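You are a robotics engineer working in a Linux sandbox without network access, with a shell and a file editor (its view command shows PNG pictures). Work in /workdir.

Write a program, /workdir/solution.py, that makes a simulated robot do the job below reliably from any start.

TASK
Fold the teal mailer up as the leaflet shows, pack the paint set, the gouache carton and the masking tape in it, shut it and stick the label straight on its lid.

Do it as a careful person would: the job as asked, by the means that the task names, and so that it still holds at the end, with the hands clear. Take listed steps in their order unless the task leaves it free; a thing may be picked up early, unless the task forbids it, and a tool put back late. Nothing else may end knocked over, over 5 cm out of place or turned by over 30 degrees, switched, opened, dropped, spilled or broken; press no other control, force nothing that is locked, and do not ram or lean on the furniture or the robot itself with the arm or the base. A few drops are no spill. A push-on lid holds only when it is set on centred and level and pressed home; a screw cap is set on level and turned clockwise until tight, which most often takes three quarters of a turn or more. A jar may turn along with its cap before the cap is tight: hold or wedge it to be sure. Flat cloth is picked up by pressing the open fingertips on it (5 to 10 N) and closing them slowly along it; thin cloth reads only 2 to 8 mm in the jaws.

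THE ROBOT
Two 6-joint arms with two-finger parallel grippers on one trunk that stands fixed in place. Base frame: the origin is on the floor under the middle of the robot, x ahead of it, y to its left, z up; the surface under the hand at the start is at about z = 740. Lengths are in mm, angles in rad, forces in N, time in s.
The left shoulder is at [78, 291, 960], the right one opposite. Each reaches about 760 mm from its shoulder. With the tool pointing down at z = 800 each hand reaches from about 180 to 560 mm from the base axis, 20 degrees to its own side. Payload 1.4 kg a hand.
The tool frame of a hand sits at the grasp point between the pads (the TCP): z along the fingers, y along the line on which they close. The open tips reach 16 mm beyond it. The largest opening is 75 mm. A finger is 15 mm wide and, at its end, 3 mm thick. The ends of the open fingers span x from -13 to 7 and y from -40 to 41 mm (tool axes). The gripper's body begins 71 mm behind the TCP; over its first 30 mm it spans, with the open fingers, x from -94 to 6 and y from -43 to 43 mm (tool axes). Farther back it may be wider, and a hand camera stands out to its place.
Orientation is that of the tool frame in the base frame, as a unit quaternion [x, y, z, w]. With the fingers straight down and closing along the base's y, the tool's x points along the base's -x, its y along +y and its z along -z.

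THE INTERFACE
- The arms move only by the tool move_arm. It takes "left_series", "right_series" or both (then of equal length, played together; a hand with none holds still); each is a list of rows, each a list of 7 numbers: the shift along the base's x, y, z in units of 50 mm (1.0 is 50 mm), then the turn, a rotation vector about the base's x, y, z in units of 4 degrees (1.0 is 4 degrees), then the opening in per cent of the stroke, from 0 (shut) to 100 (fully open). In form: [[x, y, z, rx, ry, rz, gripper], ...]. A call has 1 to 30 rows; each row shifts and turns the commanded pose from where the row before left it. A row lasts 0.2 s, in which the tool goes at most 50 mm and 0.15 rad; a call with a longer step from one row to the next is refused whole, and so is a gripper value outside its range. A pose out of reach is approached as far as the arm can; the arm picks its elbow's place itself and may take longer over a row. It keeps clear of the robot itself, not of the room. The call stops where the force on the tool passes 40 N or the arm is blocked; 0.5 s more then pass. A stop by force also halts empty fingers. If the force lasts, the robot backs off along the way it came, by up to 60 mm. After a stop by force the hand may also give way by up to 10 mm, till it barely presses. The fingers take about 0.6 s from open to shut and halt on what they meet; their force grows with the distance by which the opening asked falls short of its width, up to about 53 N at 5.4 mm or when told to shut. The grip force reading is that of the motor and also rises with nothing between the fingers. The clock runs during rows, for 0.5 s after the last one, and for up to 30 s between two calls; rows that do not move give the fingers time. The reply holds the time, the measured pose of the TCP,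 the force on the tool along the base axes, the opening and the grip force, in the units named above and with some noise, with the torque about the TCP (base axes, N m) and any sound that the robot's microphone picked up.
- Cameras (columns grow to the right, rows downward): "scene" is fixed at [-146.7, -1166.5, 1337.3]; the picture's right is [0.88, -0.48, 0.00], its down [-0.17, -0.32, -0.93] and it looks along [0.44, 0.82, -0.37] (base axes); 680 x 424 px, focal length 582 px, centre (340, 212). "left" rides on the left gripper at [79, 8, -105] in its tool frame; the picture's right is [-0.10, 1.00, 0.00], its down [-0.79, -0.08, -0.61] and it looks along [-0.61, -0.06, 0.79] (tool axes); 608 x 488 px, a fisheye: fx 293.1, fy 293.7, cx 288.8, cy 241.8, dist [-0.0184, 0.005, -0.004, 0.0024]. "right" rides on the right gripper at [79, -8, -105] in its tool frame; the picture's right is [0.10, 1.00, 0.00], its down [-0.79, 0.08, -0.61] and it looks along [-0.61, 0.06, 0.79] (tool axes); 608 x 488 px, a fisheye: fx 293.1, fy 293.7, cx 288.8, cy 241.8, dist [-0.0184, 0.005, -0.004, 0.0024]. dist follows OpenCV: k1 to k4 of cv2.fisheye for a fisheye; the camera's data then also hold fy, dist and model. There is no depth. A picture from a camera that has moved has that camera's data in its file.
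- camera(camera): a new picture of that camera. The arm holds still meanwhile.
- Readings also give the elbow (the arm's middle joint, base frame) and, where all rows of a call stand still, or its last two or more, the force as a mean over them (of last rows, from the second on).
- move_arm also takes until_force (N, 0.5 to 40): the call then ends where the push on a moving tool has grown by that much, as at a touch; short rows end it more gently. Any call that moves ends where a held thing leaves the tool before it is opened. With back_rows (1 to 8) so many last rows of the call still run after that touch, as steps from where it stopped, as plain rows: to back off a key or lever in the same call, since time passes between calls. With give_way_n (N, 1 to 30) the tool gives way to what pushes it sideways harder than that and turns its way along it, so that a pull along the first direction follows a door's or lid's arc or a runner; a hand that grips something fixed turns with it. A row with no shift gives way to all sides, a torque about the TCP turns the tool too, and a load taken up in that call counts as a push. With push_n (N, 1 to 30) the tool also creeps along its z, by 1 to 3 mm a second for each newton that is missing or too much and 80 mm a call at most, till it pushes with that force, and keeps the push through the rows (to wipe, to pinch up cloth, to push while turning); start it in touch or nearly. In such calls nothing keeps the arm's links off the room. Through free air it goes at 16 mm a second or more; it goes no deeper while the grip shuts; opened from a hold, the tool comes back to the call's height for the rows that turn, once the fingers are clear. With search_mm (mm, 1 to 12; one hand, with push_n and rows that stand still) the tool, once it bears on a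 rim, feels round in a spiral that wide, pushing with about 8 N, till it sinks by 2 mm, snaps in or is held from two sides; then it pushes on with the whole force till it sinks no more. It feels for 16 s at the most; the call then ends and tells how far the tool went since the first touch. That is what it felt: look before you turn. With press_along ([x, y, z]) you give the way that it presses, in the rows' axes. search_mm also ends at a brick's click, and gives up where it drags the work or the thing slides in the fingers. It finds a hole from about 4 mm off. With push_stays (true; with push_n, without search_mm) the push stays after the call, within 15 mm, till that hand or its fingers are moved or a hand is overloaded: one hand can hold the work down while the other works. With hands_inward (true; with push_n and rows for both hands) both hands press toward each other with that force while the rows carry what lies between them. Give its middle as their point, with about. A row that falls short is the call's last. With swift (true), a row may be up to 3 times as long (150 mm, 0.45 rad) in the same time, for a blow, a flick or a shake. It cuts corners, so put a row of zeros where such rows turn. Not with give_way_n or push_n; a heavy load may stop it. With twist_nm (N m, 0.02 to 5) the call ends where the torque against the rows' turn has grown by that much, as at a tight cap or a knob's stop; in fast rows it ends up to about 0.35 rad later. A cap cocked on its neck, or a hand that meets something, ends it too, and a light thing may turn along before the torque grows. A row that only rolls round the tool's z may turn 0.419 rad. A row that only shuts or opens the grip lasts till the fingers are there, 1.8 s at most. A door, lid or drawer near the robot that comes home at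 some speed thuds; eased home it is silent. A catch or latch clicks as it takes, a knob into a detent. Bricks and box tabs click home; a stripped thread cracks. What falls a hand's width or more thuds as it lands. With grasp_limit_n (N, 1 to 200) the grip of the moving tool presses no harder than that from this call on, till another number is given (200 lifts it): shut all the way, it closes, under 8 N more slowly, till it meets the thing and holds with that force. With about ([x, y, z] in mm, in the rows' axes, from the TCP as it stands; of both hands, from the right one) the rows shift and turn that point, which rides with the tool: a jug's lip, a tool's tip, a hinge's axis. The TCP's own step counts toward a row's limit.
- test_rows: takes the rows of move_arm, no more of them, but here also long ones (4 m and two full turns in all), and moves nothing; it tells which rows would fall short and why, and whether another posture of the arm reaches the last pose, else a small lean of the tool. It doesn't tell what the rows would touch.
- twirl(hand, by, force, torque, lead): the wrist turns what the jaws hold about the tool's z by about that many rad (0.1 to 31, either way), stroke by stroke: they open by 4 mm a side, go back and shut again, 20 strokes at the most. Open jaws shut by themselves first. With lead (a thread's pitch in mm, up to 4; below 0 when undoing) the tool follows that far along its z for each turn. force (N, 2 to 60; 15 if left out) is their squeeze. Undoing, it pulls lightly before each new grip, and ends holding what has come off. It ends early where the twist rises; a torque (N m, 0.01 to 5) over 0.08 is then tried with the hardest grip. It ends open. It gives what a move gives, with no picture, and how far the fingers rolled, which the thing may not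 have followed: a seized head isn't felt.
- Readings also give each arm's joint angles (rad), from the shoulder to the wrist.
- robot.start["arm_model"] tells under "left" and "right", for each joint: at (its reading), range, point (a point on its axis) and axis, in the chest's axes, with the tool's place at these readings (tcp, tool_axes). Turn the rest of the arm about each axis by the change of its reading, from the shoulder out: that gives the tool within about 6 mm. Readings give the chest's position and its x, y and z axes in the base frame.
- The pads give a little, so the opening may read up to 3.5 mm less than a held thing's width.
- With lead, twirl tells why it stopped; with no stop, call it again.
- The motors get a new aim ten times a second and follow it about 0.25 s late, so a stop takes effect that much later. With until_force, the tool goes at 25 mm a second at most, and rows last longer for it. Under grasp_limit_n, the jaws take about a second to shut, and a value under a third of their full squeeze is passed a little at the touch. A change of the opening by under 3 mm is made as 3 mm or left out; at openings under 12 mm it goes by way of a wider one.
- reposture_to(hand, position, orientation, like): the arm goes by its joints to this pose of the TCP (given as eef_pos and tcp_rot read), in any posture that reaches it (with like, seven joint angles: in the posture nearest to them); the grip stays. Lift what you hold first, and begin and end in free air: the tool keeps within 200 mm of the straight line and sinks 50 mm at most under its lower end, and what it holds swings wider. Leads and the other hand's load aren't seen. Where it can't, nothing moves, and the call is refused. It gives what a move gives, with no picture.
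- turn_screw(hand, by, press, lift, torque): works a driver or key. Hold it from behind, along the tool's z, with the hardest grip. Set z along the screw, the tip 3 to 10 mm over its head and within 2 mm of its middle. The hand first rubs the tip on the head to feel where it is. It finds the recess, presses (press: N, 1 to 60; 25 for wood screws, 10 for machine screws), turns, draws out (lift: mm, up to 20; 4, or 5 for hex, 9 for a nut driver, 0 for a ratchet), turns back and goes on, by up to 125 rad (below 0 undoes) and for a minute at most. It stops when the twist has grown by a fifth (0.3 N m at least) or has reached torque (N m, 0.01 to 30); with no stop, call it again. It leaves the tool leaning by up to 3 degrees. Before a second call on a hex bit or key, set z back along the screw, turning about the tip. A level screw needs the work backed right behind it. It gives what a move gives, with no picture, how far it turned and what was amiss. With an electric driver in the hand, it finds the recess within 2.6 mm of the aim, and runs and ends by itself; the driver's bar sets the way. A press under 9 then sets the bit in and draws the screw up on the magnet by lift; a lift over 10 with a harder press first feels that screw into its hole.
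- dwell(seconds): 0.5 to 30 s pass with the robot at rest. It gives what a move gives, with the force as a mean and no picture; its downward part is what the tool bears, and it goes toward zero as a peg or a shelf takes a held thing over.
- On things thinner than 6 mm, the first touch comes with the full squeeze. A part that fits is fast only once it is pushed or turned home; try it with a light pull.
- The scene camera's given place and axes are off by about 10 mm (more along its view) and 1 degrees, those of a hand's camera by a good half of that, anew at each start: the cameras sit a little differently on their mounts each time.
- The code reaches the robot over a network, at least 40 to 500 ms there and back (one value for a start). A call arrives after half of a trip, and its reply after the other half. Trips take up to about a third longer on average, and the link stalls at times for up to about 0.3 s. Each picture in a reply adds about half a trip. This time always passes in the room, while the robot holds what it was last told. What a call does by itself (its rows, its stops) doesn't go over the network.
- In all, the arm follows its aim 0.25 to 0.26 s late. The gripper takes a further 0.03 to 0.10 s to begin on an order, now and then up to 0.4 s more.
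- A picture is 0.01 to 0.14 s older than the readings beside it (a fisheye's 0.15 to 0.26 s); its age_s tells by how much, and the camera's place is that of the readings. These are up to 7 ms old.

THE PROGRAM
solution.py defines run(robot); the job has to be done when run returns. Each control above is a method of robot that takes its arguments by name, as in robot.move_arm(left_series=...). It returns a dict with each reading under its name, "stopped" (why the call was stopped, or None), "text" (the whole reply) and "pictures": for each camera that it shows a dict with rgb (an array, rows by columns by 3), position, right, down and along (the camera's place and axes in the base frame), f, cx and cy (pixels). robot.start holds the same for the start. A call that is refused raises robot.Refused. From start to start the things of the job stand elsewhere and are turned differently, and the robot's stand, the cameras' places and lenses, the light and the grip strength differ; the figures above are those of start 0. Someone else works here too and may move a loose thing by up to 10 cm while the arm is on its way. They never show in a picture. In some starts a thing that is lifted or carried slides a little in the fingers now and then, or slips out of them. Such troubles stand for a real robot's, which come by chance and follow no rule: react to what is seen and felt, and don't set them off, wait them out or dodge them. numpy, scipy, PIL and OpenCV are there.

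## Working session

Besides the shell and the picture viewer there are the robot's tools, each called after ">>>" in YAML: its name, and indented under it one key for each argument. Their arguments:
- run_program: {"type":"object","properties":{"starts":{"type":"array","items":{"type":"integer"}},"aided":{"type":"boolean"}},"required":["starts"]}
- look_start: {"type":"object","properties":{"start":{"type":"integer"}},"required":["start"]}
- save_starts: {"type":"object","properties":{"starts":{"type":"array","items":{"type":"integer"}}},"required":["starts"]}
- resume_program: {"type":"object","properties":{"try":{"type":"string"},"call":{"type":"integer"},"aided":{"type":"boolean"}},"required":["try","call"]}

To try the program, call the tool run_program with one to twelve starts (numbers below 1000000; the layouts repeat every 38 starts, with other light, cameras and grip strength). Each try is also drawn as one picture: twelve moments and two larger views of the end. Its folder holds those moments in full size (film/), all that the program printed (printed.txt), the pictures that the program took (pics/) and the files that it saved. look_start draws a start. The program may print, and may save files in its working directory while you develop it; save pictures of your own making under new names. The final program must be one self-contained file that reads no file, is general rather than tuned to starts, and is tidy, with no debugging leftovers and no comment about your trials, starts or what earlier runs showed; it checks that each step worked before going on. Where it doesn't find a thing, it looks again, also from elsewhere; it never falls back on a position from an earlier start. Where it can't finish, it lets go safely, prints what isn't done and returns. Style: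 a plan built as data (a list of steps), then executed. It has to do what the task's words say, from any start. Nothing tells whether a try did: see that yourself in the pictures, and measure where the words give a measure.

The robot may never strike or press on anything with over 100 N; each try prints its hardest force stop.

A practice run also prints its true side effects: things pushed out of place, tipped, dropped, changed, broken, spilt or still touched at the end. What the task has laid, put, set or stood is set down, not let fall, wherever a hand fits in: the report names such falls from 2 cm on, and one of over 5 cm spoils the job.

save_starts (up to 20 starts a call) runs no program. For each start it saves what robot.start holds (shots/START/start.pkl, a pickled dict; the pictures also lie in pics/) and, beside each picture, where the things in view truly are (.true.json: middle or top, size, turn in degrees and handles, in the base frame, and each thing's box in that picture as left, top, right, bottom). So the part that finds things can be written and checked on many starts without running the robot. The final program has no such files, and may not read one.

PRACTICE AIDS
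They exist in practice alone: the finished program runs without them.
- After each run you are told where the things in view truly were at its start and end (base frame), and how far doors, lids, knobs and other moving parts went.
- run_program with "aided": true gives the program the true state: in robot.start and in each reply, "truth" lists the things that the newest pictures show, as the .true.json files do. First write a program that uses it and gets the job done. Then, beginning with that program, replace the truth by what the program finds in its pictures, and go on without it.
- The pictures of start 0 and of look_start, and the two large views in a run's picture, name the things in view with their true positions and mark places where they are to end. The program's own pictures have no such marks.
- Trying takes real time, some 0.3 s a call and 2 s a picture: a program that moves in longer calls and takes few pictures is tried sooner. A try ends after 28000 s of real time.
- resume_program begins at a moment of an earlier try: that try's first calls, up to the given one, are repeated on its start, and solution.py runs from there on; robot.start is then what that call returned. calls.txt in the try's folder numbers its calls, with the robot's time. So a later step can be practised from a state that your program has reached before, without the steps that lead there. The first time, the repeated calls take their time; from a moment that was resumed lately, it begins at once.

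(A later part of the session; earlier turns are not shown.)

>>> run_program:
  starts: [1,5,7,8,10,22,25,33,4,6,26,3]
  aided: true

```text
start 1: the program ran to its end; ended at 1255 s after 581 calls; force stops 0; side effects: none; picture: runs/149_start1/film.png
truly, at the start (base frame, mm): teal mailer middle [467.0, -61.0, 741.0], turned 150.0 degrees; paint set middle [565.0, 399.0, 750.0], turned 26.0 degrees; teal mailer inside top [465.0, -64.0, 743.0], turned 150.0 degrees; gouache carton middle [301.0, 252.0, 751.0], turned -70.0 degrees; masking tape middle [496.0, 263.0, 749.0], turned -9.0 degrees; label middle [580.0, -297.0, 815.0], turned -111.0 degrees; sienna watercolour pan middle [393.0, -658.0, 752.0], turned -91.0 degrees; lime watercolour pan middle [457.0, -657.0, 752.0], turned -84.0 degrees; teal mailer right inner wall middle [308.0, 29.0, 741.0], turned to 0.0 degrees (shut 90.0, open 0.0); teal mailer right front ear middle [408.0, 68.0, 741.0], turned to -0.0 degrees (shut 90.0, open 0.0); rose watercolour pan middle [393.0, -704.0, 752.0], turned -90.0 degrees; teal mailer right wall top middle [335.0, 14.0, 741.0], turned to 0.0 degrees (shut 90.0, open 0.0); teal mailer tuck flap middle [346.0, -274.0, 741.0], turned to -0.0 degrees (shut 90.0, open 0.0); teal mailer right outer wall middle [361.0, -1.0, 741.0], turned to -0.0 degrees (shut 90.0, open 0.0); grey watercolour pan middle [457.0, -705.0, 752.0], turned -93.0 degrees; small pan tray middle [425.0, -727.0, 745.0], turned -90.0 degrees
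truly, at the end (base frame, mm): label middle [395.0, -2.0, 796.0], turned -84.0 degrees; teal mailer left wall top middle [385.0, 88.0, 797.0], turned to 82.5 degrees (shut 90.0, open 0.0); teal mailer right wall top middle [407.0, -91.0, 797.0], turned to 82.3 degrees (shut 90.0, open 0.0); teal mailer left outer wall middle [384.0, 91.0, 769.0], turned to 89.5 degrees (shut 90.0, open 0.0); teal mailer left inner wall middle [385.0, 84.0, 770.0], turned to 96.7 degrees (shut 90.0, open 0.0); teal mailer right outer wall middle [407.0, -95.0, 769.0], turned to 89.5 degrees (shut 90.0, open 0.0); teal mailer left lid wing middle [386.0, 77.0, 775.0], turned to 97.0 degrees (shut 90.0, open 0.0); teal mailer right inner wall middle [407.0, -88.0, 770.0], turned to 96.9 degrees (shut 90.0, open 0.0); teal mailer right lid wing middle [406.0, -81.0, 775.0], turned to 95.0 degrees (shut 90.0, open 0.0); teal mailer front wall middle [339.0, -9.0, 769.0], turned to 89.4 degrees (shut 90.0, open 0.0); teal mailer tuck flap middle [342.0, -8.0, 768.0], turned to 88.5 degrees (shut 90.0, open 0.0); teal mailer lid middle [396.0, -2.0, 795.0], turned to 91.0 degrees (shut 90.0, open 0.0); label feeder middle [626.0, -314.0, 777.0], turned -111.0 degrees; sienna watercolour pan middle [393.0, -658.0, 752.0], turned -91.0 degrees; lime watercolour pan middle [457.0, -657.0, 752.0], turned -84.0 degrees; rose watercolour pan middle [393.0, -704.0, 752.0], turned -90.0 degrees
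truly, parts that move: teal mailer right inner wall turns from 90 (shut) to 0 (open) degrees: 0 at the start, 0 to 100.4 on the way, 96.9 at the end; teal mailer right front ear turns from 90 (shut) to 0 (open) degrees: -0 at the start, -77.3 to 172 on the way, 89.5 at the end; teal mailer right wall top turns from 90 (shut) to 0 (open) degrees: 0 at the start, 0 to 98.9 on the way, 82.3 at the end; teal mailer tuck flap turns from 90 (shut) to 0 (open) degrees: -0 at the start, -1.5 to 148.2 on the way, 88.5 at the end; teal mailer right outer wall turns from 90 (shut) to 0 (open) degrees: -0 at the start, -0.5 to 90.5 on the way, 89.5 at the end; teal mailer lid turns from 90 (shut) to 0 (open) degrees: -0 at the start, -62.7 to 91.4 on the way, 91 at the end; teal mailer right lid wing turns from 90 (shut) to 0 (open) degrees: 0 at the start, 0 to 172 on the way, 95 at the end; teal mailer left lid wing turns from 90 (shut) to 0 (open) degrees: 0 at the start, -1.3 to 172 on the way, 97 at the end
0@0 1@41 2@54x2 3@78x5 4@156 5@190 6@227 7@240 8@259 9@278 10@321x0 11@321 12@353x0 13@353 14@365 15@391 16@418 17@445 18@463 19@478 20@493 21@532 22@570x0 END 581 t1255 Ir=97 FEr=90 Tr=82 fl=88 Or=90 li=91 Wr=95 Wl=97 ba=91 BEr=90 fr=89 BEl=90 Ol=90 FEl=90 Tl=82 Il=97 @=(396,-2,741,-83,0) paint=-35,-11,0,z13,t0 gouac=-4,40,0,z14,t0 maski=35,-11,-16,z12,t0 label=-0,-1,-1,z56,t2

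start 5: the program ran to its end; ended at 1258 s after 549 calls; force stops 0; side effects: none; picture: runs/149_start5/film.png
truly, at the start (base frame, mm): teal mailer middle [331.0, -57.0, 741.0], turned -113.0 degrees; paint set middle [353.0, 215.0, 750.0], turned -117.0 degrees; teal mailer inside top [334.0, -59.0, 743.0], turned -113.0 degrees; gouache carton middle [457.0, 405.0, 751.0], turned -126.0 degrees; masking tape middle [464.0, 259.0, 749.0], turned 6.0 degrees; label middle [484.0, -357.0, 815.0], turned -74.0 degrees; teal mailer front wall middle [254.0, -25.0, 741.0], turned to 0.0 degrees (shut 90.0, open 0.0); teal mailer right front ear middle [210.0, -131.0, 741.0], turned to -0.0 degrees (shut 90.0, open 0.0); teal mailer right outer wall middle [283.0, -169.0, 741.0], turned to -0.0 degrees (shut 90.0, open 0.0); teal mailer right wall top middle [271.0, -197.0, 741.0], turned to 0.0 degrees (shut 90.0, open 0.0); teal mailer back wall middle [408.0, -90.0, 741.0], turned to -0.0 degrees (shut 90.0, open 0.0); teal mailer left front ear middle [300.0, 81.0, 741.0], turned to -0.0 degrees (shut 90.0, open 0.0); teal mailer left outer wall middle [378.0, 54.0, 741.0], turned to -0.0 degrees (shut 90.0, open 0.0); teal mailer right back ear middle [362.0, -195.0, 741.0], turned to 0.0 degrees (shut 90.0, open 0.0); teal mailer right inner wall middle [259.0, -225.0, 741.0], turned to 0.0 degrees (shut 90.0, open 0.0); teal mailer left wall top middle [390.0, 82.0, 741.0], turned to 0.0 degrees (shut 90.0, open 0.0)
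truly, at the end (base frame, mm): label middle [407.0, -8.0, 797.0], turned -83.0 degrees; teal mailer left wall top middle [390.0, 86.0, 797.0], turned to 81.2 degrees (shut 90.0, open 0.0); label feeder middle [533.0, -343.0, 777.0], turned -74.0 degrees; teal mailer right wall top middle [422.0, -91.0, 797.0], turned to 80.6 degrees (shut 90.0, open 0.0); teal mailer left outer wall middle [389.0, 90.0, 769.0], turned to 89.6 degrees (shut 90.0, open 0.0); teal mailer left inner wall middle [390.0, 83.0, 771.0], turned to 98.0 degrees (shut 90.0, open 0.0); teal mailer left lid wing middle [391.0, 77.0, 774.0], turned to 92.9 degrees (shut 90.0, open 0.0); teal mailer right outer wall middle [423.0, -94.0, 769.0], turned to 89.6 degrees (shut 90.0, open 0.0); teal mailer right inner wall middle [421.0, -87.0, 771.0], turned to 98.5 degrees (shut 90.0, open 0.0); sienna watercolour pan middle [343.0, -608.0, 752.0], turned -91.0 degrees; lime watercolour pan middle [407.0, -607.0, 752.0], turned -84.0 degrees; teal mailer front wall middle [350.0, -13.0, 769.0], turned to 89.4 degrees (shut 90.0, open 0.0); teal mailer tuck flap middle [353.0, -12.0, 768.0], turned to 89.4 degrees (shut 90.0, open 0.0); teal mailer lid middle [406.0, -2.0, 794.0], turned to 91.1 degrees (shut 90.0, open 0.0); rose watercolour pan middle [343.0, -654.0, 752.0], turned -90.0 degrees; grey watercolour pan middle [407.0, -655.0, 752.0], turned -93.0 degrees
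truly, parts that move: teal mailer front wall turns from 90 (shut) to 0 (open) degrees: 0 at the start, 0 to 161 on the way, 89.4 at the end; teal mailer right front ear turns from 90 (shut) to 0 (open) degrees: -0 at the start, -78.1 to 172 on the way, 89.5 at the end; teal mailer right outer wall turns from 90 (shut) to 0 (open) degrees: -0 at the start, -1.1 to 90.5 on the way, 89.6 at the end; teal mailer right wall top turns from 90 (shut) to 0 (open) degrees: 0 at the start, -0.1 to 99 on the way, 80.6 at the end; teal mailer back wall turns from 90 (shut) to 0 (open) degrees: -0 at the start, -0 to 136.9 on the way, 91.1 at the end; teal mailer left front ear turns from 90 (shut) to 0 (open) degrees: -0 at the start, -78.1 to 172 on the way, 89.5 at the end; teal mailer left outer wall turns from 90 (shut) to 0 (open) degrees: -0 at the start, -0.6 to 90.5 on the way, 89.6 at the end; teal mailer right back ear turns from 90 (shut) to 0 (open) degrees: 0 at the start, -4.7 to 158.2 on the way, 89.5 at the end
0@0 1@41 2@54x2 3@78x3 4@123 5@157 6@196 7@209 8@228 9@247 10@289x0 11@289 12@321x0 13@321 14@333 15@360 16@385 17@412 18@430 19@445 20@460 21@501 22@538x0 END 549 t1258 fr=89 FEr=90 Or=90 Tr=81 ba=91 FEl=90 Ol=90 BEr=90 Ir=98 Tl=81 Wr=97 Il=98 BEl=90 li=91 Wl=93 fl=89 @=(406,-2,741,-80,0) paint=-32,-10,-1,z13,t0 gouac=-2,40,0,z14,t0 maski=38,-9,-13,z12,t0 label=6,-0,-3,z57,t2

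start 7: the program ran to its end; ended at 1174 s after 528 calls; force stops 0; side effects: none; picture: runs/149_start7/film.png
truly, at the start (base frame, mm): teal mailer middle [384.0, -132.0, 741.0], turned -3.0 degrees; paint set middle [526.0, 389.0, 750.0], turned 35.0 degrees; teal mailer inside top [384.0, -128.0, 743.0], turned -3.0 degrees; gouache carton middle [268.0, 199.0, 751.0], turned -84.0 degrees; masking tape middle [342.0, 341.0, 749.0], turned -139.0 degrees; label middle [330.0, -360.0, 815.0], turned -68.0 degrees; teal mailer left outer wall middle [263.0, -124.0, 741.0], turned to -0.0 degrees (shut 90.0, open 0.0); teal mailer left back ear middle [274.0, -42.0, 741.0], turned to 0.0 degrees (shut 90.0, open 0.0); teal mailer back wall middle [389.0, -48.0, 741.0], turned to -0.0 degrees (shut 90.0, open 0.0); teal mailer left wall top middle [232.0, -122.0, 741.0], turned to -0.0 degrees (shut 90.0, open 0.0); teal mailer left inner wall middle [202.0, -120.0, 741.0], turned to -0.0 degrees (shut 90.0, open 0.0); teal mailer left front ear middle [264.0, -207.0, 741.0], turned to -0.0 degrees (shut 90.0, open 0.0); teal mailer front wall middle [379.0, -215.0, 741.0], turned to 0.0 degrees (shut 90.0, open 0.0); teal mailer left lid wing middle [292.0, 42.0, 741.0], turned to 0.0 degrees (shut 90.0, open 0.0); teal mailer lid middle [394.0, 35.0, 741.0], turned to -0.0 degrees (shut 90.0, open 0.0); teal mailer right back ear middle [503.0, -56.0, 741.0], turned to 0.0 degrees (shut 90.0, open 0.0)
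truly, at the end (base frame, mm): label middle [411.0, -4.0, 796.0], turned -86.0 degrees; label feeder middle [376.0, -341.0, 777.0], turned -68.0 degrees; teal mailer left wall top middle [403.0, 87.0, 797.0], turned to 81.0 degrees (shut 90.0, open 0.0); teal mailer right wall top middle [416.0, -93.0, 797.0], turned to 81.5 degrees (shut 90.0, open 0.0); teal mailer left outer wall middle [403.0, 90.0, 769.0], turned to 89.6 degrees (shut 90.0, open 0.0); teal mailer right outer wall middle [416.0, -96.0, 769.0], turned to 89.6 degrees (shut 90.0, open 0.0); teal mailer left inner wall middle [403.0, 83.0, 771.0], turned to 98.2 degrees (shut 90.0, open 0.0); teal mailer right inner wall middle [416.0, -89.0, 770.0], turned to 97.7 degrees (shut 90.0, open 0.0); teal mailer left lid wing middle [404.0, 79.0, 774.0], turned to 89.9 degrees (shut 90.0, open 0.0); teal mailer front wall middle [353.0, -7.0, 769.0], turned to 89.3 degrees (shut 90.0, open 0.0); teal mailer tuck flap middle [356.0, -7.0, 768.0], turned to 88.3 degrees (shut 90.0, open 0.0); teal mailer lid middle [410.0, -3.0, 794.0], turned to 91.2 degrees (shut 90.0, open 0.0); sienna watercolour pan middle [343.0, -658.0, 752.0], turned -91.0 degrees; lime watercolour pan middle [407.0, -657.0, 752.0], turned -84.0 degrees; teal mailer back wall middle [465.0, 1.0, 769.0], turned to 91.1 degrees (shut 90.0, open 0.0); rose watercolour pan middle [343.0, -704.0, 752.0], turned -90.0 degrees
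truly, parts that move: teal mailer left outer wall turns from 90 (shut) to 0 (open) degrees: -0 at the start, -0.1 to 90.5 on the way, 89.6 at the end; teal mailer left back ear turns from 90 (shut) to 0 (open) degrees: 0 at the start, 0 to 170.1 on the way, 89.5 at the end; teal mailer back wall turns from 90 (shut) to 0 (open) degrees: -0 at the start, -0 to 130.2 on the way, 91.1 at the end; teal mailer left wall top turns from 90 (shut) to 0 (open) degrees: -0 at the start, -0 to 99.3 on the way, 81 at the end; teal mailer left inner wall turns from 90 (shut) to 0 (open) degrees: -0 at the start, -0 to 107.5 on the way, 98.2 at the end; teal mailer left front ear turns from 90 (shut) to 0 (open) degrees: -0 at the start, -76.8 to 172 on the way, 89.5 at the end; teal mailer front wall turns from 90 (shut) to 0 (open) degrees: 0 at the start, 0 to 160.6 on the way, 89.3 at the end; teal mailer left lid wing turns from 90 (shut) to 0 (open) degrees: 0 at the start, -0.5 to 172 on the way, 89.9 at the end
0@0 1@41 2@54x2 3@78 4@95 5@128 6@165 7@178 8@197 9@216 10@262x0 11@262 12@299x0 13@299 14@311 15@337 16@363 17@390 18@408 19@423 20@438 21@480 22@517x0 END 528 t1174 Ol=90 BEl=90 ba=91 Tl=81 Il=98 FEl=90 fr=89 Wl=90 li=91 BEr=90 fl=88 FEr=90 Wr=96 Or=90 Tr=82 Ir=98 @=(409,-3,741,-86,0) paint=-34,-10,-1,z13,t0 gouac=-1,41,0,z14,t0 maski=38,-10,-89,z12,t0 label=1,2,0,z56,t2

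start 8: the program ran to its end; ended at 536 s after 230 calls; force stops 0; side effects: none; picture: runs/149_start8/film.png
truly, at the start (base frame, mm): teal mailer middle [345.0, -65.0, 741.0], turned 175.0 degrees; paint set middle [210.0, 134.0, 750.0], turned -29.0 degrees; teal mailer inside top [345.0, -69.0, 743.0], turned 175.0 degrees; gouache carton middle [405.0, 234.0, 751.0], turned 52.0 degrees; masking tape middle [411.0, 116.0, 749.0], turned -66.0 degrees; label middle [319.0, -498.0, 815.0], turned -65.0 degrees; teal mailer front wall middle [352.0, 18.0, 741.0], turned to 0.0 degrees (shut 90.0, open 0.0); teal mailer right front ear middle [238.0, 27.0, 741.0], turned to -0.0 degrees (shut 90.0, open 0.0); teal mailer back wall middle [338.0, -149.0, 741.0], turned to -0.0 degrees (shut 90.0, open 0.0); teal mailer right back ear middle [223.0, -138.0, 741.0], turned to 0.0 degrees (shut 90.0, open 0.0); teal mailer lid middle [330.0, -231.0, 741.0], turned to -0.0 degrees (shut 90.0, open 0.0); teal mailer left front ear middle [467.0, 7.0, 741.0], turned to -0.0 degrees (shut 90.0, open 0.0); teal mailer right lid wing middle [229.0, -223.0, 741.0], turned to 0.0 degrees (shut 90.0, open 0.0); teal mailer right outer wall middle [224.0, -55.0, 741.0], turned to -0.0 degrees (shut 90.0, open 0.0); teal mailer right wall top middle [194.0, -52.0, 741.0], turned to -0.0 degrees (shut 90.0, open 0.0); teal mailer left back ear middle [452.0, -158.0, 741.0], turned to 0.0 degrees (shut 90.0, open 0.0)
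truly, at the end (base frame, mm): teal mailer middle [345.0, -65.0, 741.0], turned 175.0 degrees; paint set middle [399.0, 360.0, 750.0], turned 11.0 degrees; teal mailer inside top [345.0, -69.0, 743.0], turned 175.0 degrees; gouache carton middle [297.0, 318.0, 751.0], turned 35.0 degrees; masking tape middle [461.0, 339.0, 760.0], turned -99.0 degrees; label middle [319.0, -498.0, 815.0], turned -65.0 degrees; teal mailer lid middle [330.0, -231.0, 741.0], turned to -0.0 degrees (shut 90.0, open 0.0); teal mailer tuck flap middle [324.0, -310.0, 741.0], turned to -0.0 degrees (shut 90.0, open 0.0); teal mailer right lid wing middle [229.0, -223.0, 741.0], turned to 0.0 degrees (shut 90.0, open 0.0); teal mailer back wall middle [338.0, -149.0, 741.0], turned to -0.0 degrees (shut 90.0, open 0.0); teal mailer front wall middle [352.0, 18.0, 741.0], turned to 0.0 degrees (shut 90.0, open 0.0); teal mailer left lid wing middle [432.0, -241.0, 741.0], turned to 0.0 degrees (shut 90.0, open 0.0); teal mailer right front ear middle [238.0, 27.0, 741.0], turned to -0.0 degrees (shut 90.0, open 0.0); teal mailer right back ear middle [223.0, -138.0, 741.0], turned to 0.0 degrees (shut 90.0, open 0.0); teal mailer left back ear middle [452.0, -158.0, 741.0], turned to 0.0 degrees (shut 90.0, open 0.0); teal mailer left front ear middle [467.0, 7.0, 741.0], turned to -0.0 degrees (shut 90.0, open 0.0)
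truly, parts that move: teal mailer front wall turns from 90 (shut) to 0 (open) degrees: 0 at the start, 0 to 0 on the way, 0 at the end; teal mailer right front ear turns from 90 (shut) to 0 (open) degrees: -0 at the start, -0 to -0 on the way, -0 at the end; teal mailer back wall turns from 90 (shut) to 0 (open) degrees: -0 at the start, -0 to -0 on the way, -0 at the end; teal mailer right back ear turns from 90 (shut) to 0 (open) degrees: 0 at the start, 0 to 0 on the way, 0 at the end; teal mailer lid turns from 90 (shut) to 0 (open) degrees: -0 at the start, -0 to -0 on the way, -0 at the end; teal mailer left front ear turns from 90 (shut) to 0 (open) degrees: -0 at the start, -0 to -0 on the way, -0 at the end; teal mailer right lid wing turns from 90 (shut) to 0 (open) degrees: 0 at the start, 0 to 0 on the way, 0 at the end; teal mailer right outer wall turns from 90 (shut) to 0 (open) degrees: -0 at the start, -0 to -0 on the way, -0 at the end
0@0 1@41 2@54x3 lay the blank sideways: the right arm is held back by the robot itself
lay the blank sideways: the right arm is held back by the robot itself
lay the blank sideways: the right arm is held back by the robot itself
lay the blank sideways: the right arm is held back by the robot itself
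lay the blank sideways: the right arm is held back by the robot itself
lay the blank sideways: the right arm is held back by the robot itself
lay the blank sideways: the right arm is held back by the robot itself
lay the blank sideways: the right arm is held back by the robot itself
3@90x8 FAILED lay the blank sideways
END 230 t535 @=(345,-65,741,175,0) paint=-17,-428,16,z10,t0 gouac=81,-377,40,z11,t0 maski=-80,-413,86,z20,t27 label=-12,434,-60,z75,t0

start 10: the program ran to its end; ended at 577 s after 226 calls; force stops 0; side effects: none; picture: runs/149_start10/film.png
truly, at the start (base frame, mm): teal mailer middle [508.0, 29.0, 741.0], turned 75.0 degrees; paint set middle [276.0, 386.0, 750.0], turned 109.0 degrees; teal mailer inside top [504.0, 30.0, 743.0], turned 75.0 degrees; gouache carton middle [385.0, 503.0, 751.0], turned 176.0 degrees; masking tape middle [407.0, 302.0, 749.0], turned -173.0 degrees; label middle [358.0, -238.0, 815.0], turned -122.0 degrees; teal mailer left lid wing middle [319.0, -25.0, 741.0], turned to 0.0 degrees (shut 90.0, open 0.0); teal mailer tuck flap middle [271.0, 94.0, 741.0], turned to -0.0 degrees (shut 90.0, open 0.0); teal mailer lid middle [347.0, 73.0, 741.0], turned to -0.0 degrees (shut 90.0, open 0.0); teal mailer left back ear middle [398.0, -60.0, 741.0], turned to 0.0 degrees (shut 90.0, open 0.0); teal mailer right lid wing middle [373.0, 171.0, 741.0], turned to 0.0 degrees (shut 90.0, open 0.0); teal mailer back wall middle [427.0, 51.0, 741.0], turned to -0.0 degrees (shut 90.0, open 0.0); teal mailer right back ear middle [458.0, 161.0, 741.0], turned to 0.0 degrees (shut 90.0, open 0.0); teal mailer left outer wall middle [476.0, -88.0, 741.0], turned to -0.0 degrees (shut 90.0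, open 0.0); teal mailer left wall top middle [468.0, -118.0, 741.0], turned to 0.0 degrees (shut 90.0, open 0.0); teal mailer right inner wall middle [556.0, 204.0, 741.0], turned to 0.0 degrees (shut 90.0, open 0.0)
truly, at the end (base frame, mm): teal mailer middle [403.0, 44.0, 741.0], turned 0.0 degrees; paint set middle [299.0, 438.0, 750.0], turned 60.0 degrees; teal mailer inside top [403.0, 48.0, 743.0], turned 0.0 degrees; gouache carton middle [385.0, 503.0, 751.0], turned 176.0 degrees; masking tape middle [480.0, 432.0, 749.0], turned 176.0 degrees; label middle [358.0, -238.0, 815.0], turned -122.0 degrees; teal mailer tuck flap middle [403.0, 192.0, 906.0], turned to -1.4 degrees (shut 90.0, open 0.0); teal mailer left lid wing middle [301.0, 153.0, 839.0], turned to 0.0 degrees (shut 90.0, open 0.0); label feeder middle [400.0, -264.0, 777.0], turned -122.0 degrees; teal mailer front wall middle [403.0, -13.0, 769.0], turned to 88.7 degrees (shut 90.0, open 0.0); teal mailer left front ear middle [293.0, -28.0, 767.0], turned to -36.5 degrees (shut 90.0, open 0.0); teal mailer lid middle [403.0, 153.0, 838.0], turned to -1.3 degrees (shut 90.0, open 0.0); teal mailer right front ear middle [513.0, -28.0, 767.0], turned to -36.5 degrees (shut 90.0, open 0.0); teal mailer left back ear middle [288.0, 112.0, 765.0], turned to 0.0 degrees (shut 90.0, open 0.0); teal mailer left outer wall middle [282.0, 43.0, 742.0], turned to 0.0 degrees (shut 90.0, open 0.0); teal mailer left wall top middle [251.0, 43.0, 742.0], turned to 0.1 degrees (shut 90.0, open 0.0)
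truly, parts that move: teal mailer left lid wing turns from 90 (shut) to 0 (open) degrees: 0 at the start, 0 to 0 on the way, 0 at the end; teal mailer tuck flap turns from 90 (shut) to 0 (open) degrees: -0 at the start, -1.4 to 6.3 on the way, -1.4 at the end; teal mailer lid turns from 90 (shut) to 0 (open) degrees: -0 at the start, -12.2 to 21.7 on the way, -1.3 at the end; teal mailer left back ear turns from 90 (shut) to 0 (open) degrees: 0 at the start, 0 to 0 on the way, 0 at the end; teal mailer right lid wing turns from 90 (shut) to 0 (open) degrees: 0 at the start, 0 to 0.4 on the way, 0 at the end; teal mailer back wall turns from 90 (shut) to 0 (open) degrees: -0 at the start, -0 to 115.2 on the way, 62 at the end; teal mailer right back ear turns from 90 (shut) to 0 (open) degrees: 0 at the start, 0 to 0.5 on the way, 0 at the end; teal mailer left outer wall turns from 90 (shut) to 0 (open) degrees: -0 at the start, -0 to 0.1 on the way, 0 at the end
0@0 1@41 2@54x2 3@78x2 4@108 raise the back wall: the left arm is held back by the robot itself
5@140x3 FAILED raise the back wall
END 226 t576 fl=-1 li=-1 ba=62 fr=89 FEl=-36 FEr=-36 @=(403,44,741,0,0) paint=-104,394,60,z10,t0 gouac=-18,459,-4,z11,t0 maski=77,388,-4,z9,t0 label=-45,-282,58,z75,t0

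start 22: the program ran to its end; ended at 1320 s after 608 calls; force stops 0; side effects: none; picture: runs/149_start22/film.png
truly, at the start (base frame, mm): teal mailer middle [516.0, -16.0, 741.0], turned 158.0 degrees; paint set middle [307.0, 214.0, 750.0], turned -177.0 degrees; teal mailer inside top [515.0, -20.0, 743.0], turned 158.0 degrees; gouache carton middle [508.0, 197.0, 751.0], turned 101.0 degrees; masking tape middle [439.0, 384.0, 749.0], turned -137.0 degrees; label middle [424.0, -365.0, 815.0], turned -128.0 degrees; teal mailer right front ear middle [440.0, 103.0, 741.0], turned to -0.0 degrees (shut 90.0, open 0.0); teal mailer right inner wall middle [347.0, 51.0, 741.0], turned to 0.0 degrees (shut 90.0, open 0.0); teal mailer right wall top middle [375.0, 40.0, 741.0], turned to 0.0 degrees (shut 90.0, open 0.0); teal mailer right outer wall middle [404.0, 29.0, 741.0], turned to -0.0 degrees (shut 90.0, open 0.0); label feeder middle [463.0, -396.0, 777.0], turned -128.0 degrees; teal mailer front wall middle [547.0, 62.0, 741.0], turned to 0.0 degrees (shut 90.0, open 0.0); teal mailer right back ear middle [379.0, -51.0, 741.0], turned to 0.0 degrees (shut 90.0, open 0.0); sienna watercolour pan middle [343.0, -658.0, 752.0], turned -91.0 degrees; lime watercolour pan middle [407.0, -657.0, 752.0], turned -84.0 degrees; teal mailer tuck flap middle [426.0, -244.0, 741.0], turned to -0.0 degrees (shut 90.0, open 0.0)
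truly, at the end (base frame, mm): label middle [395.0, -20.0, 796.0], turned -84.0 degrees; label feeder middle [463.0, -396.0, 777.0], turned -128.0 degrees; teal mailer right wall top middle [405.0, -101.0, 797.0], turned to 86.3 degrees (shut 90.0, open 0.0); teal mailer left wall top middle [383.0, 78.0, 797.0], turned to 82.5 degrees (shut 90.0, open 0.0); teal mailer right outer wall middle [406.0, -105.0, 769.0], turned to 89.5 degrees (shut 90.0, open 0.0); teal mailer right inner wall middle [405.0, -98.0, 770.0], turned to 92.9 degrees (shut 90.0, open 0.0); teal mailer left outer wall middle [383.0, 81.0, 769.0], turned to 89.5 degrees (shut 90.0, open 0.0); teal mailer right lid wing middle [404.0, -91.0, 774.0], turned to 95.2 degrees (shut 90.0, open 0.0); teal mailer left inner wall middle [384.0, 74.0, 770.0], turned to 96.7 degrees (shut 90.0, open 0.0); teal mailer left lid wing middle [384.0, 68.0, 774.0], turned to 95.3 degrees (shut 90.0, open 0.0); teal mailer front wall middle [338.0, -19.0, 769.0], turned to 89.3 degrees (shut 90.0, open 0.0); teal mailer tuck flap middle [341.0, -19.0, 768.0], turned to 88.6 degrees (shut 90.0, open 0.0); teal mailer lid middle [395.0, -12.0, 794.0], turned to 91.0 degrees (shut 90.0, open 0.0); sienna watercolour pan middle [343.0, -658.0, 752.0], turned -91.0 degrees; lime watercolour pan middle [407.0, -657.0, 752.0], turned -84.0 degrees; teal mailer back wall middle [450.0, -5.0, 769.0], turned to 91.1 degrees (shut 90.0, open 0.0)
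truly, parts that move: teal mailer right front ear turns from 90 (shut) to 0 (open) degrees: -0 at the start, -78.3 to 172 on the way, 89.5 at the end; teal mailer right inner wall turns from 90 (shut) to 0 (open) degrees: 0 at the start, 0 to 94.1 on the way, 92.9 at the end; teal mailer right wall top turns from 90 (shut) to 0 (open) degrees: 0 at the start, 0 to 99.2 on the way, 86.3 at the end; teal mailer right outer wall turns from 90 (shut) to 0 (open) degrees: -0 at the start, -0.7 to 90.5 on the way, 89.5 at the end; teal mailer front wall turns from 90 (shut) to 0 (open) degrees: 0 at the start, 0 to 161 on the way, 89.3 at the end; teal mailer right back ear turns from 90 (shut) to 0 (open) degrees: 0 at the start, -7.4 to 155.8 on the way, 89.5 at the end; teal mailer tuck flap turns from 90 (shut) to 0 (open) degrees: -0 at the start, -1.4 to 145.1 on the way, 88.6 at the end; teal mailer right lid wing turns from 90 (shut) to 0 (open) degrees: 0 at the start, 0 to 172 on the way, 95.2 at the end
0@0 1@41 2@54x2 3@78x7 4@176 5@211 6@249 7@262 8@281 9@300 10@345x0 11@345 12@382x0 13@382 14@394 15@420 16@446 17@473 18@491 19@506 20@521 21@562 22@597x0 END 608 t1320 FEr=90 Ir=93 Tr=86 Or=90 fr=89 BEr=90 fl=89 Wr=95 li=91 ba=91 BEl=90 Wl=95 Ol=90 FEl=90 Tl=82 Il=97 @=(394,-12,741,-83,0) paint=-32,-8,-1,z13,t0 gouac=2,41,0,z14,t0 maski=42,-10,47,z12,t0 label=8,0,-1,z56,t2

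start 25: the program ran to its end; ended at 1493 s after 636 calls; force stops 0; side effects: none; picture: runs/149_start25/film.png
truly, at the start (base frame, mm): teal mailer middle [396.0, -217.0, 741.0], turned -11.0 degrees; paint set middle [268.0, 50.0, 750.0], turned -64.0 degrees; teal mailer inside top [397.0, -213.0, 743.0], turned -11.0 degrees; gouache carton middle [402.0, 289.0, 751.0], turned 156.0 degrees; masking tape middle [500.0, 178.0, 749.0], turned -20.0 degrees; label middle [446.0, -528.0, 815.0], turned -53.0 degrees; teal mailer front wall middle [380.0, -300.0, 741.0], turned to 0.0 degrees (shut 90.0, open 0.0); teal mailer left front ear middle [267.0, -276.0, 741.0], turned to -0.0 degrees (shut 90.0, open 0.0); teal mailer left lid wing middle [328.0, -33.0, 741.0], turned to 0.0 degrees (shut 90.0, open 0.0); teal mailer left outer wall middle [277.0, -194.0, 741.0], turned to -0.0 degrees (shut 90.0, open 0.0); teal mailer left wall top middle [247.0, -188.0, 741.0], turned to -0.0 degrees (shut 90.0, open 0.0); teal mailer back wall middle [412.0, -135.0, 741.0], turned to -0.0 degrees (shut 90.0, open 0.0); teal mailer left inner wall middle [217.0, -182.0, 741.0], turned to -0.0 degrees (shut 90.0, open 0.0); teal mailer left back ear middle [300.0, -114.0, 741.0], turned to 0.0 degrees (shut 90.0, open 0.0); teal mailer right front ear middle [493.0, -321.0, 741.0], turned to -0.0 degrees (shut 90.0, open 0.0); teal mailer tuck flap middle [444.0, 23.0, 741.0], turned to -0.0 degrees (shut 90.0, open 0.0)
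truly, at the end (base frame, mm): label middle [398.0, 4.0, 796.0], turned -85.0 degrees; teal mailer left wall top middle [386.0, 97.0, 797.0], turned to 82.5 degrees (shut 90.0, open 0.0); teal mailer right wall top middle [411.0, -81.0, 797.0], turned to 82.1 degrees (shut 90.0, open 0.0); teal mailer left outer wall middle [385.0, 101.0, 769.0], turned to 89.5 degrees (shut 90.0, open 0.0); teal mailer left inner wall middle [386.0, 94.0, 770.0], turned to 96.7 degrees (shut 90.0, open 0.0); teal mailer left lid wing middle [387.0, 88.0, 774.0], turned to 94.8 degrees (shut 90.0, open 0.0); label feeder middle [485.0, -499.0, 777.0], turned -53.0 degrees; teal mailer right outer wall middle [411.0, -84.0, 769.0], turned to 89.5 degrees (shut 90.0, open 0.0); teal mailer right inner wall middle [410.0, -77.0, 770.0], turned to 97.1 degrees (shut 90.0, open 0.0); teal mailer front wall middle [342.0, 0.0, 769.0], turned to 89.3 degrees (shut 90.0, open 0.0); teal mailer tuck flap middle [345.0, 1.0, 768.0], turned to 89.1 degrees (shut 90.0, open 0.0); teal mailer lid middle [399.0, 8.0, 794.0], turned to 91.2 degrees (shut 90.0, open 0.0)
truly, parts that move: teal mailer front wall turns from 90 (shut) to 0 (open) degrees: 0 at the start, 0 to 160.7 on the way, 89.3 at the end; teal mailer left front ear turns from 90 (shut) to 0 (open) degrees: -0 at the start, -77.4 to 172 on the way, 89.5 at the end; teal mailer left lid wing turns from 90 (shut) to 0 (open) degrees: 0 at the start, -0.2 to 172 on the way, 94.8 at the end; teal mailer left outer wall turns from 90 (shut) to 0 (open) degrees: -0 at the start, -0.4 to 90.5 on the way, 89.5 at the end; teal mailer left wall top turns from 90 (shut) to 0 (open) degrees: -0 at the start, -0 to 99.3 on the way, 82.5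 at the end; teal mailer back wall turns from 90 (shut) to 0 (open) degrees: -0 at the start, -0 to 134.4 on the way, 91.1 at the end; teal mailer left inner wall turns from 90 (shut) to 0 (open) degrees: -0 at the start, -0 to 108.5 on the way, 96.7 at the end; teal mailer left back ear turns from 90 (shut) to 0 (open) degrees: 0 at the start, -0.6 to 162.6 on the way, 89.5 at the end
0@0 1@41 2@54x3 3@90x7 4@191 5@226 6@262 7@275 8@294 9@313 10@364x0 11@364 12@396x0 13@396 14@408 15@434 16@459 17@486 18@504 pack the masking tape: the jaws shut to 0 mm on the masking tape
19@519x2 20@550 21@589 22@625x0 END 636 t1493 fr=89 FEl=90 Wl=95 Ol=90 Tl=82 ba=91 Il=97 BEl=90 FEr=90 fl=89 li=91 Wr=97 BEr=90 Or=90 Tr=82 Ir=97 @=(398,8,741,-82,0) paint=-40,-10,0,z13,t0 gouac=-7,40,0,z14,t0 maski=28,-9,-13,z12,t0 label=4,-1,-3,z56,t2

start 33: the program ran to its end; ended at 1394 s after 611 calls; force stops 0; side effects: none; picture: runs/149_start33/film.png
truly, at the start (base frame, mm): teal mailer middle [394.0, -16.0, 741.0], turned 136.0 degrees; paint set middle [321.0, 427.0, 750.0], turned -54.0 degrees; teal mailer inside top [391.0, -19.0, 743.0], turned 136.0 degrees; gouache carton middle [379.0, 329.0, 751.0], turned -147.0 degrees; masking tape middle [209.0, 277.0, 749.0], turned 74.0 degrees; label middle [456.0, -259.0, 815.0], turned -112.0 degrees; teal mailer back wall middle [335.0, -76.0, 741.0], turned to -0.0 degrees (shut 90.0, open 0.0); teal mailer lid middle [278.0, -135.0, 741.0], turned to -0.0 degrees (shut 90.0, open 0.0); teal mailer right back ear middle [254.0, 5.0, 741.0], turned to 0.0 degrees (shut 90.0, open 0.0); teal mailer right lid wing middle [204.0, -65.0, 741.0], turned to 0.0 degrees (shut 90.0, open 0.0); teal mailer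 left back ear middle [418.0, -155.0, 741.0], turned to 0.0 degrees (shut 90.0, open 0.0); teal mailer left lid wing middle [350.0, -207.0, 741.0], turned to 0.0 degrees (shut 90.0, open 0.0); teal mailer right outer wall middle [307.0, 68.0, 741.0], turned to -0.0 degrees (shut 90.0, open 0.0); teal mailer tuck flap middle [223.0, -192.0, 741.0], turned to -0.0 degrees (shut 90.0, open 0.0); teal mailer left outer wall middle [481.0, -100.0, 741.0], turned to -0.0 degrees (shut 90.0, open 0.0); teal mailer right wall top middle [285.0, 90.0, 741.0], turned to 0.0 degrees (shut 90.0, open 0.0)
truly, at the end (base frame, mm): label middle [402.0, -6.0, 796.0], turned -84.0 degrees; label feeder middle [503.0, -278.0, 777.0], turned -112.0 degrees; sienna watercolour pan middle [293.0, -558.0, 752.0], turned -91.0 degrees; teal mailer left wall top middle [390.0, 88.0, 797.0], turned to 81.1 degrees (shut 90.0, open 0.0); teal mailer right wall top middle [409.0, -91.0, 797.0], turned to 82.6 degrees (shut 90.0, open 0.0); lime watercolour pan middle [357.0, -557.0, 752.0], turned -84.0 degrees; teal mailer left outer wall middle [390.0, 91.0, 769.0], turned to 89.6 degrees (shut 90.0, open 0.0); teal mailer left inner wall middle [391.0, 84.0, 771.0], turned to 98.1 degrees (shut 90.0, open 0.0); teal mailer right outer wall middle [409.0, -95.0, 769.0], turned to 89.5 degrees (shut 90.0, open 0.0); teal mailer left lid wing middle [391.0, 77.0, 774.0], turned to 97.4 degrees (shut 90.0, open 0.0); teal mailer right inner wall middle [409.0, -88.0, 770.0], turned to 96.6 degrees (shut 90.0, open 0.0); teal mailer right lid wing middle [408.0, -81.0, 774.0], turned to 97.4 degrees (shut 90.0, open 0.0); rose watercolour pan middle [293.0, -604.0, 752.0], turned -90.0 degrees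; grey watercolour pan middle [357.0, -605.0, 752.0], turned -93.0 degrees; small pan tray middle [325.0, -627.0, 745.0], turned -90.0 degrees; teal mailer front wall middle [343.0, -8.0, 769.0], turned to 89.3 degrees (shut 90.0, open 0.0)
truly, parts that move: teal mailer back wall turns from 90 (shut) to 0 (open) degrees: -0 at the start, -0 to 136.2 on the way, 91.1 at the end; teal mailer lid turns from 90 (shut) to 0 (open) degrees: -0 at the start, -62.6 to 91.3 on the way, 91.2 at the end; teal mailer right back ear turns from 90 (shut) to 0 (open) degrees: 0 at the start, -3.4 to 160.9 on the way, 89.5 at the end; teal mailer right lid wing turns from 90 (shut) to 0 (open) degrees: 0 at the start, -1.5 to 172 on the way, 97.4 at the end; teal mailer left back ear turns from 90 (shut) to 0 (open) degrees: 0 at the start, -3.4 to 171.1 on the way, 89.5 at the end; teal mailer left lid wing turns from 90 (shut) to 0 (open) degrees: 0 at the start, -0.4 to 172 on the way, 97.4 at the end; teal mailer right outer wall turns from 90 (shut) to 0 (open) degrees: -0 at the start, -0.8 to 90.5 on the way, 89.5 at the end; teal mailer tuck flap turns from 90 (shut) to 0 (open) degrees: -0 at the start, -1.5 to 147.8 on the way, 88.3 at the end
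0@0 1@41 set the goods out of the way: the jaws shut to 0 mm on the masking tape
set the goods out of the way: stopped in row 1 (left hand): the held thing left the tool; the commanded pose is now the measured one
2@54x4 3@107x2 4@143 5@177 6@214 7@227 fold the left ears in: the left arm is held back by the robot itself
8@246x2 9@282 10@327x0 11@327 12@365x0 13@365 14@377 15@404 16@431 pack the gouache carton: stopped in row 1 (left hand): the held thing left the tool; the commanded pose is now the measured one
17@458x2 18@494 19@509 20@524 21@563 22@600x0 END 611 t1394 ba=91 li=91 BEr=90 Wr=97 BEl=90 Wl=97 Or=90 fl=88 Ol=90 Tr=83 FEr=90 Ir=97 fr=89 Tl=81 FEl=90 Il=98 @=(400,-2,741,-84,0) paint=-37,-11,0,z13,t0 gouac=-6,40,0,z14,t0 maski=37,-11,-38,z12,t0 label=4,2,0,z56,t2

start 4: the program ran to its end; ended at 1621 s after 616 calls; force stops 1, the hardest at 45 N; side effects: none; picture: runs/149_start4/film.png
truly, at the start (base frame, mm): teal mailer middle [316.0, 39.0, 741.0], turned -114.0 degrees; paint set middle [234.0, 280.0, 750.0], turned -54.0 degrees; teal mailer inside top [319.0, 37.0, 743.0], turned -114.0 degrees; gouache carton middle [511.0, 151.0, 751.0], turned 42.0 degrees; masking tape middle [352.0, 375.0, 749.0], turned -5.0 degrees; label middle [452.0, -267.0, 815.0], turned -125.0 degrees; teal mailer right outer wall middle [267.0, -72.0, 741.0], turned to -0.0 degrees (shut 90.0, open 0.0); teal mailer right front ear middle [194.0, -32.0, 741.0], turned to -0.0 degrees (shut 90.0, open 0.0); teal mailer right wall top middle [254.0, -100.0, 741.0], turned to 0.0 degrees (shut 90.0, open 0.0); teal mailer front wall middle [239.0, 73.0, 741.0], turned to 0.0 degrees (shut 90.0, open 0.0); teal mailer right back ear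 middle [345.0, -99.0, 741.0], turned to 0.0 degrees (shut 90.0, open 0.0); teal mailer right inner wall middle [242.0, -127.0, 741.0], turned to 0.0 degrees (shut 90.0, open 0.0); teal mailer back wall middle [393.0, 5.0, 741.0], turned to -0.0 degrees (shut 90.0, open 0.0); teal mailer left front ear middle [287.0, 177.0, 741.0], turned to -0.0 degrees (shut 90.0, open 0.0); teal mailer left inner wall middle [389.0, 206.0, 741.0], turned to 0.0 degrees (shut 90.0, open 0.0); teal mailer right lid wing middle [428.0, -122.0, 741.0], turned to 0.0 degrees (shut 90.0, open 0.0)
truly, at the end (base frame, mm): label middle [428.0, -4.0, 796.0], turned -83.0 degrees; label feeder middle [493.0, -296.0, 777.0], turned -125.0 degrees; teal mailer left wall top middle [412.0, 91.0, 797.0], turned to 82.1 degrees (shut 90.0, open 0.0); teal mailer left outer wall middle [411.0, 94.0, 769.0], turned to 89.5 degrees (shut 90.0, open 0.0); teal mailer left inner wall middle [412.0, 87.0, 770.0], turned to 97.1 degrees (shut 90.0, open 0.0); teal mailer right wall top middle [441.0, -87.0, 797.0], turned to 82.3 degrees (shut 90.0, open 0.0); teal mailer left lid wing middle [413.0, 80.0, 774.0], turned to 97.5 degrees (shut 90.0, open 0.0); teal mailer right outer wall middle [442.0, -90.0, 769.0], turned to 89.5 degrees (shut 90.0, open 0.0); teal mailer right inner wall middle [441.0, -83.0, 770.0], turned to 96.8 degrees (shut 90.0, open 0.0); teal mailer front wall middle [370.0, -8.0, 769.0], turned to 89.3 degrees (shut 90.0, open 0.0); sienna watercolour pan middle [293.0, -658.0, 752.0], turned -91.0 degrees; teal mailer tuck flap middle [373.0, -7.0, 768.0], turned to 88.3 degrees (shut 90.0, open 0.0); lime watercolour pan middle [357.0, -657.0, 752.0], turned -84.0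 degrees; teal mailer lid middle [427.0, 2.0, 794.0], turned to 91.2 degrees (shut 90.0, open 0.0); mailer leaflet middle [666.0, 340.0, 873.0], turned -96.0 degrees; teal mailer back wall middle [482.0, 11.0, 769.0], turned to 91.2 degrees (shut 90.0, open 0.0)
truly, parts that move: teal mailer right outer wall turns from 90 (shut) to 0 (open) degrees: -0 at the start, -0.4 to 90.6 on the way, 89.5 at the end; teal mailer right front ear turns from 90 (shut) to 0 (open) degrees: -0 at the start, -77.9 to 172 on the way, 89.5 at the end; teal mailer right wall top turns from 90 (shut) to 0 (open) degrees: 0 at the start, 0 to 98.7 on the way, 82.3 at the end; teal mailer front wall turns from 90 (shut) to 0 (open) degrees: 0 at the start, -0.1 to 160.9 on the way, 89.3 at the end; teal mailer right back ear turns from 90 (shut) to 0 (open) degrees: 0 at the start, -0.1 to 161.6 on the way, 89.5 at the end; teal mailer right inner wall turns from 90 (shut) to 0 (open) degrees: 0 at the start, 0 to 101.6 on the way, 96.8 at the end; teal mailer back wall turns from 90 (shut) to 0 (open) degrees: -0 at the start, -0 to 129.6 on the way, 91.2 at the end; teal mailer left front ear turns from 90 (shut) to 0 (open) degrees: -0 at the start, -77.9 to 172 on the way, 89.5 at the end
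0@0 1@41 2@54x3 3@90x6 4@169 5@203 6@241 7@254 8@273 raise and roll the right wall: stopped in row 25 (right hand): the force on the tool passed its limit at 45 N (the readings are from after the stop); the commanded pose is now the measured one
9@292 10@346 11@356 12@391x0 13@391 14@403 15@429 16@455 17@482 18@500 19@515 20@530 21@568 22@605x0 END 616 t1621 Or=90 FEr=90 Tr=82 fr=89 BEr=90 Ir=97 ba=91 FEl=90 Il=97 Wr=98 Tl=82 Ol=90 BEl=90 li=91 Wl=98 fl=88 @=(426,2,741,-81,0) paint=-33,-10,0,z13,t0 gouac=-1,41,0,z14,t0 maski=39,-9,-11,z12,t0 label=6,1,-2,z56,t2

start 6: the program ran to its end; ended at 1513 s after 695 calls; force stops 0; side effects: none; picture: runs/149_start6/film.png
truly, at the start (base frame, mm): teal mailer middle [464.0, -103.0, 741.0], turned -171.0 degrees; paint set middle [593.0, 133.0, 750.0], turned 83.0 degrees; teal mailer inside top [464.0, -107.0, 743.0], turned -171.0 degrees; gouache carton middle [443.0, 156.0, 751.0], turned -153.0 degrees; masking tape middle [561.0, 317.0, 749.0], turned -164.0 degrees; label middle [486.0, -448.0, 815.0], turned -98.0 degrees; teal mailer right back ear middle [363.0, -203.0, 741.0], turned to 0.0 degrees (shut 90.0, open 0.0); teal mailer right outer wall middle [344.0, -122.0, 741.0], turned to -0.0 degrees (shut 90.0, open 0.0); teal mailer right wall top middle [314.0, -127.0, 741.0], turned to 0.0 degrees (shut 90.0, open 0.0); teal mailer right lid wing middle [389.0, -285.0, 741.0], turned to 0.0 degrees (shut 90.0, open 0.0); teal mailer right inner wall middle [284.0, -131.0, 741.0], turned to 0.0 degrees (shut 90.0, open 0.0); teal mailer back wall middle [477.0, -186.0, 741.0], turned to -0.0 degrees (shut 90.0, open 0.0); teal mailer lid middle [489.0, -268.0, 741.0],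 turned to -0.0 degrees (shut 90.0, open 0.0); teal mailer right front ear middle [338.0, -39.0, 741.0], turned to -0.0 degrees (shut 90.0, open 0.0); teal mailer tuck flap middle [502.0, -345.0, 741.0], turned to -0.0 degrees (shut 90.0, open 0.0); teal mailer front wall middle [451.0, -20.0, 741.0], turned to 0.0 degrees (shut 90.0, open 0.0)
truly, at the end (base frame, mm): label middle [417.0, -12.0, 796.0], turned -83.0 degrees; teal mailer left wall top middle [408.0, 81.0, 797.0], turned to 82.0 degrees (shut 90.0, open 0.0); teal mailer left outer wall middle [408.0, 85.0, 769.0], turned to 89.5 degrees (shut 90.0, open 0.0); teal mailer right wall top middle [444.0, -96.0, 797.0], turned to 81.3 degrees (shut 90.0, open 0.0); teal mailer left inner wall middle [409.0, 78.0, 770.0], turned to 97.2 degrees (shut 90.0, open 0.0); label feeder middle [532.0, -454.0, 777.0], turned -99.0 degrees; teal mailer left lid wing middle [410.0, 72.0, 774.0], turned to 94.9 degrees (shut 90.0, open 0.0); teal mailer right outer wall middle [444.0, -99.0, 769.0], turned to 89.6 degrees (shut 90.0, open 0.0); teal mailer right inner wall middle [443.0, -92.0, 771.0], turned to 97.9 degrees (shut 90.0, open 0.0); teal mailer front wall middle [370.0, -18.0, 769.0], turned to 89.3 degrees (shut 90.0, open 0.0); teal mailer tuck flap middle [373.0, -18.0, 768.0], turned to 88.3 degrees (shut 90.0, open 0.0); teal mailer lid middle [426.0, -7.0, 794.0], turned to 91.3 degrees (shut 90.0, open 0.0); teal mailer back wall middle [481.0, 4.0, 769.0], turned to 91.1 degrees (shut 90.0, open 0.0)
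truly, parts that move: teal mailer right back ear turns from 90 (shut) to 0 (open) degrees: 0 at the start, -2.2 to 164.1 on the way, 89.5 at the end; teal mailer right outer wall turns from 90 (shut) to 0 (open) degrees: -0 at the start, -0.5 to 90.5 on the way, 89.6 at the end; teal mailer right wall top turns from 90 (shut) to 0 (open) degrees: 0 at the start, 0 to 99.1 on the way, 81.3 at the end; teal mailer right lid wing turns from 90 (shut) to 0 (open) degrees: 0 at the start, 0 to 172 on the way, 96.9 at the end; teal mailer right inner wall turns from 90 (shut) to 0 (open) degrees: 0 at the start, 0 to 110.1 on the way, 97.9 at the end; teal mailer back wall turns from 90 (shut) to 0 (open) degrees: -0 at the start, -0 to 135.5 on the way, 91.1 at the end; teal mailer lid turns from 90 (shut) to 0 (open) degrees: -0 at the start, -60.3 to 91.3 on the way, 91.3 at the end; teal mailer right front ear turns from 90 (shut) to 0 (open) degrees: -0 at the start, -77.1 to 172 on the way, 89.5 at the end
0@0 1@41 2@54x2 3@78x7 4@179 raise the back wall: the left arm is held back by the robot itself
5@213x3 6@300 7@313 8@332 9@351 10@403x0 11@403 12@435x0 13@435 14@447 15@474 16@500 17@527 18@545 19@560 20@575 stick the label on: the label does not come off
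21@614x2 22@684x0 END 695 t1513 BEr=90 Or=90 Tr=81 Wr=97 Ir=98 ba=91 li=91 FEr=90 fl=88 fr=89 FEl=90 Ol=90 BEl=90 Tl=82 Il=97 Wl=95 @=(426,-7,741,-79,0) paint=-37,-9,1,z13,t0 gouac=-4,41,0,z14,t0 maski=37,-8,16,z12,t0 label=3,-10,-4,z56,t2

start 26: the program ran to its end; ended at 1299 s after 583 calls; force stops 1, the hardest at 40 N; side effects: pc label is still touched; picture: runs/149_start26/film.png
truly, at the start (base frame, mm): teal mailer middle [486.0, -39.0, 741.0], turned -107.0 degrees; paint set middle [378.0, 361.0, 750.0], turned -163.0 degrees; teal mailer inside top [489.0, -40.0, 743.0], turned -107.0 degrees; gouache carton middle [594.0, 361.0, 751.0], turned -177.0 degrees; masking tape middle [369.0, 265.0, 749.0], turned -149.0 degrees; label middle [578.0, -307.0, 815.0], turned -95.0 degrees; teal mailer right front ear middle [373.0, -125.0, 741.0], turned to -0.0 degrees (shut 90.0, open 0.0); teal mailer front wall middle [405.0, -14.0, 741.0], turned to 0.0 degrees (shut 90.0, open 0.0); teal mailer right outer wall middle [451.0, -154.0, 741.0], turned to -0.0 degrees (shut 90.0, open 0.0); teal mailer right wall top middle [442.0, -184.0, 741.0], turned to 0.0 degrees (shut 90.0, open 0.0); teal mailer right inner wall middle [433.0, -213.0, 741.0], turned to 0.0 degrees (shut 90.0, open 0.0); teal mailer left front ear middle [440.0, 95.0, 741.0], turned to -0.0 degrees (shut 90.0, open 0.0); teal mailer right back ear middle [532.0, -172.0, 741.0], turned to 0.0 degrees (shut 90.0, open 0.0); teal mailer left inner wall middle [538.0, 136.0, 741.0], turned to 0.0 degrees (shut 90.0, open 0.0); teal mailer left wall top middle [529.0, 107.0, 741.0], turned to 0.0 degrees (shut 90.0, open 0.0); teal mailer back wall middle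 [566.0, -63.0, 741.0], turned to -0.0 degrees (shut 90.0, open 0.0)
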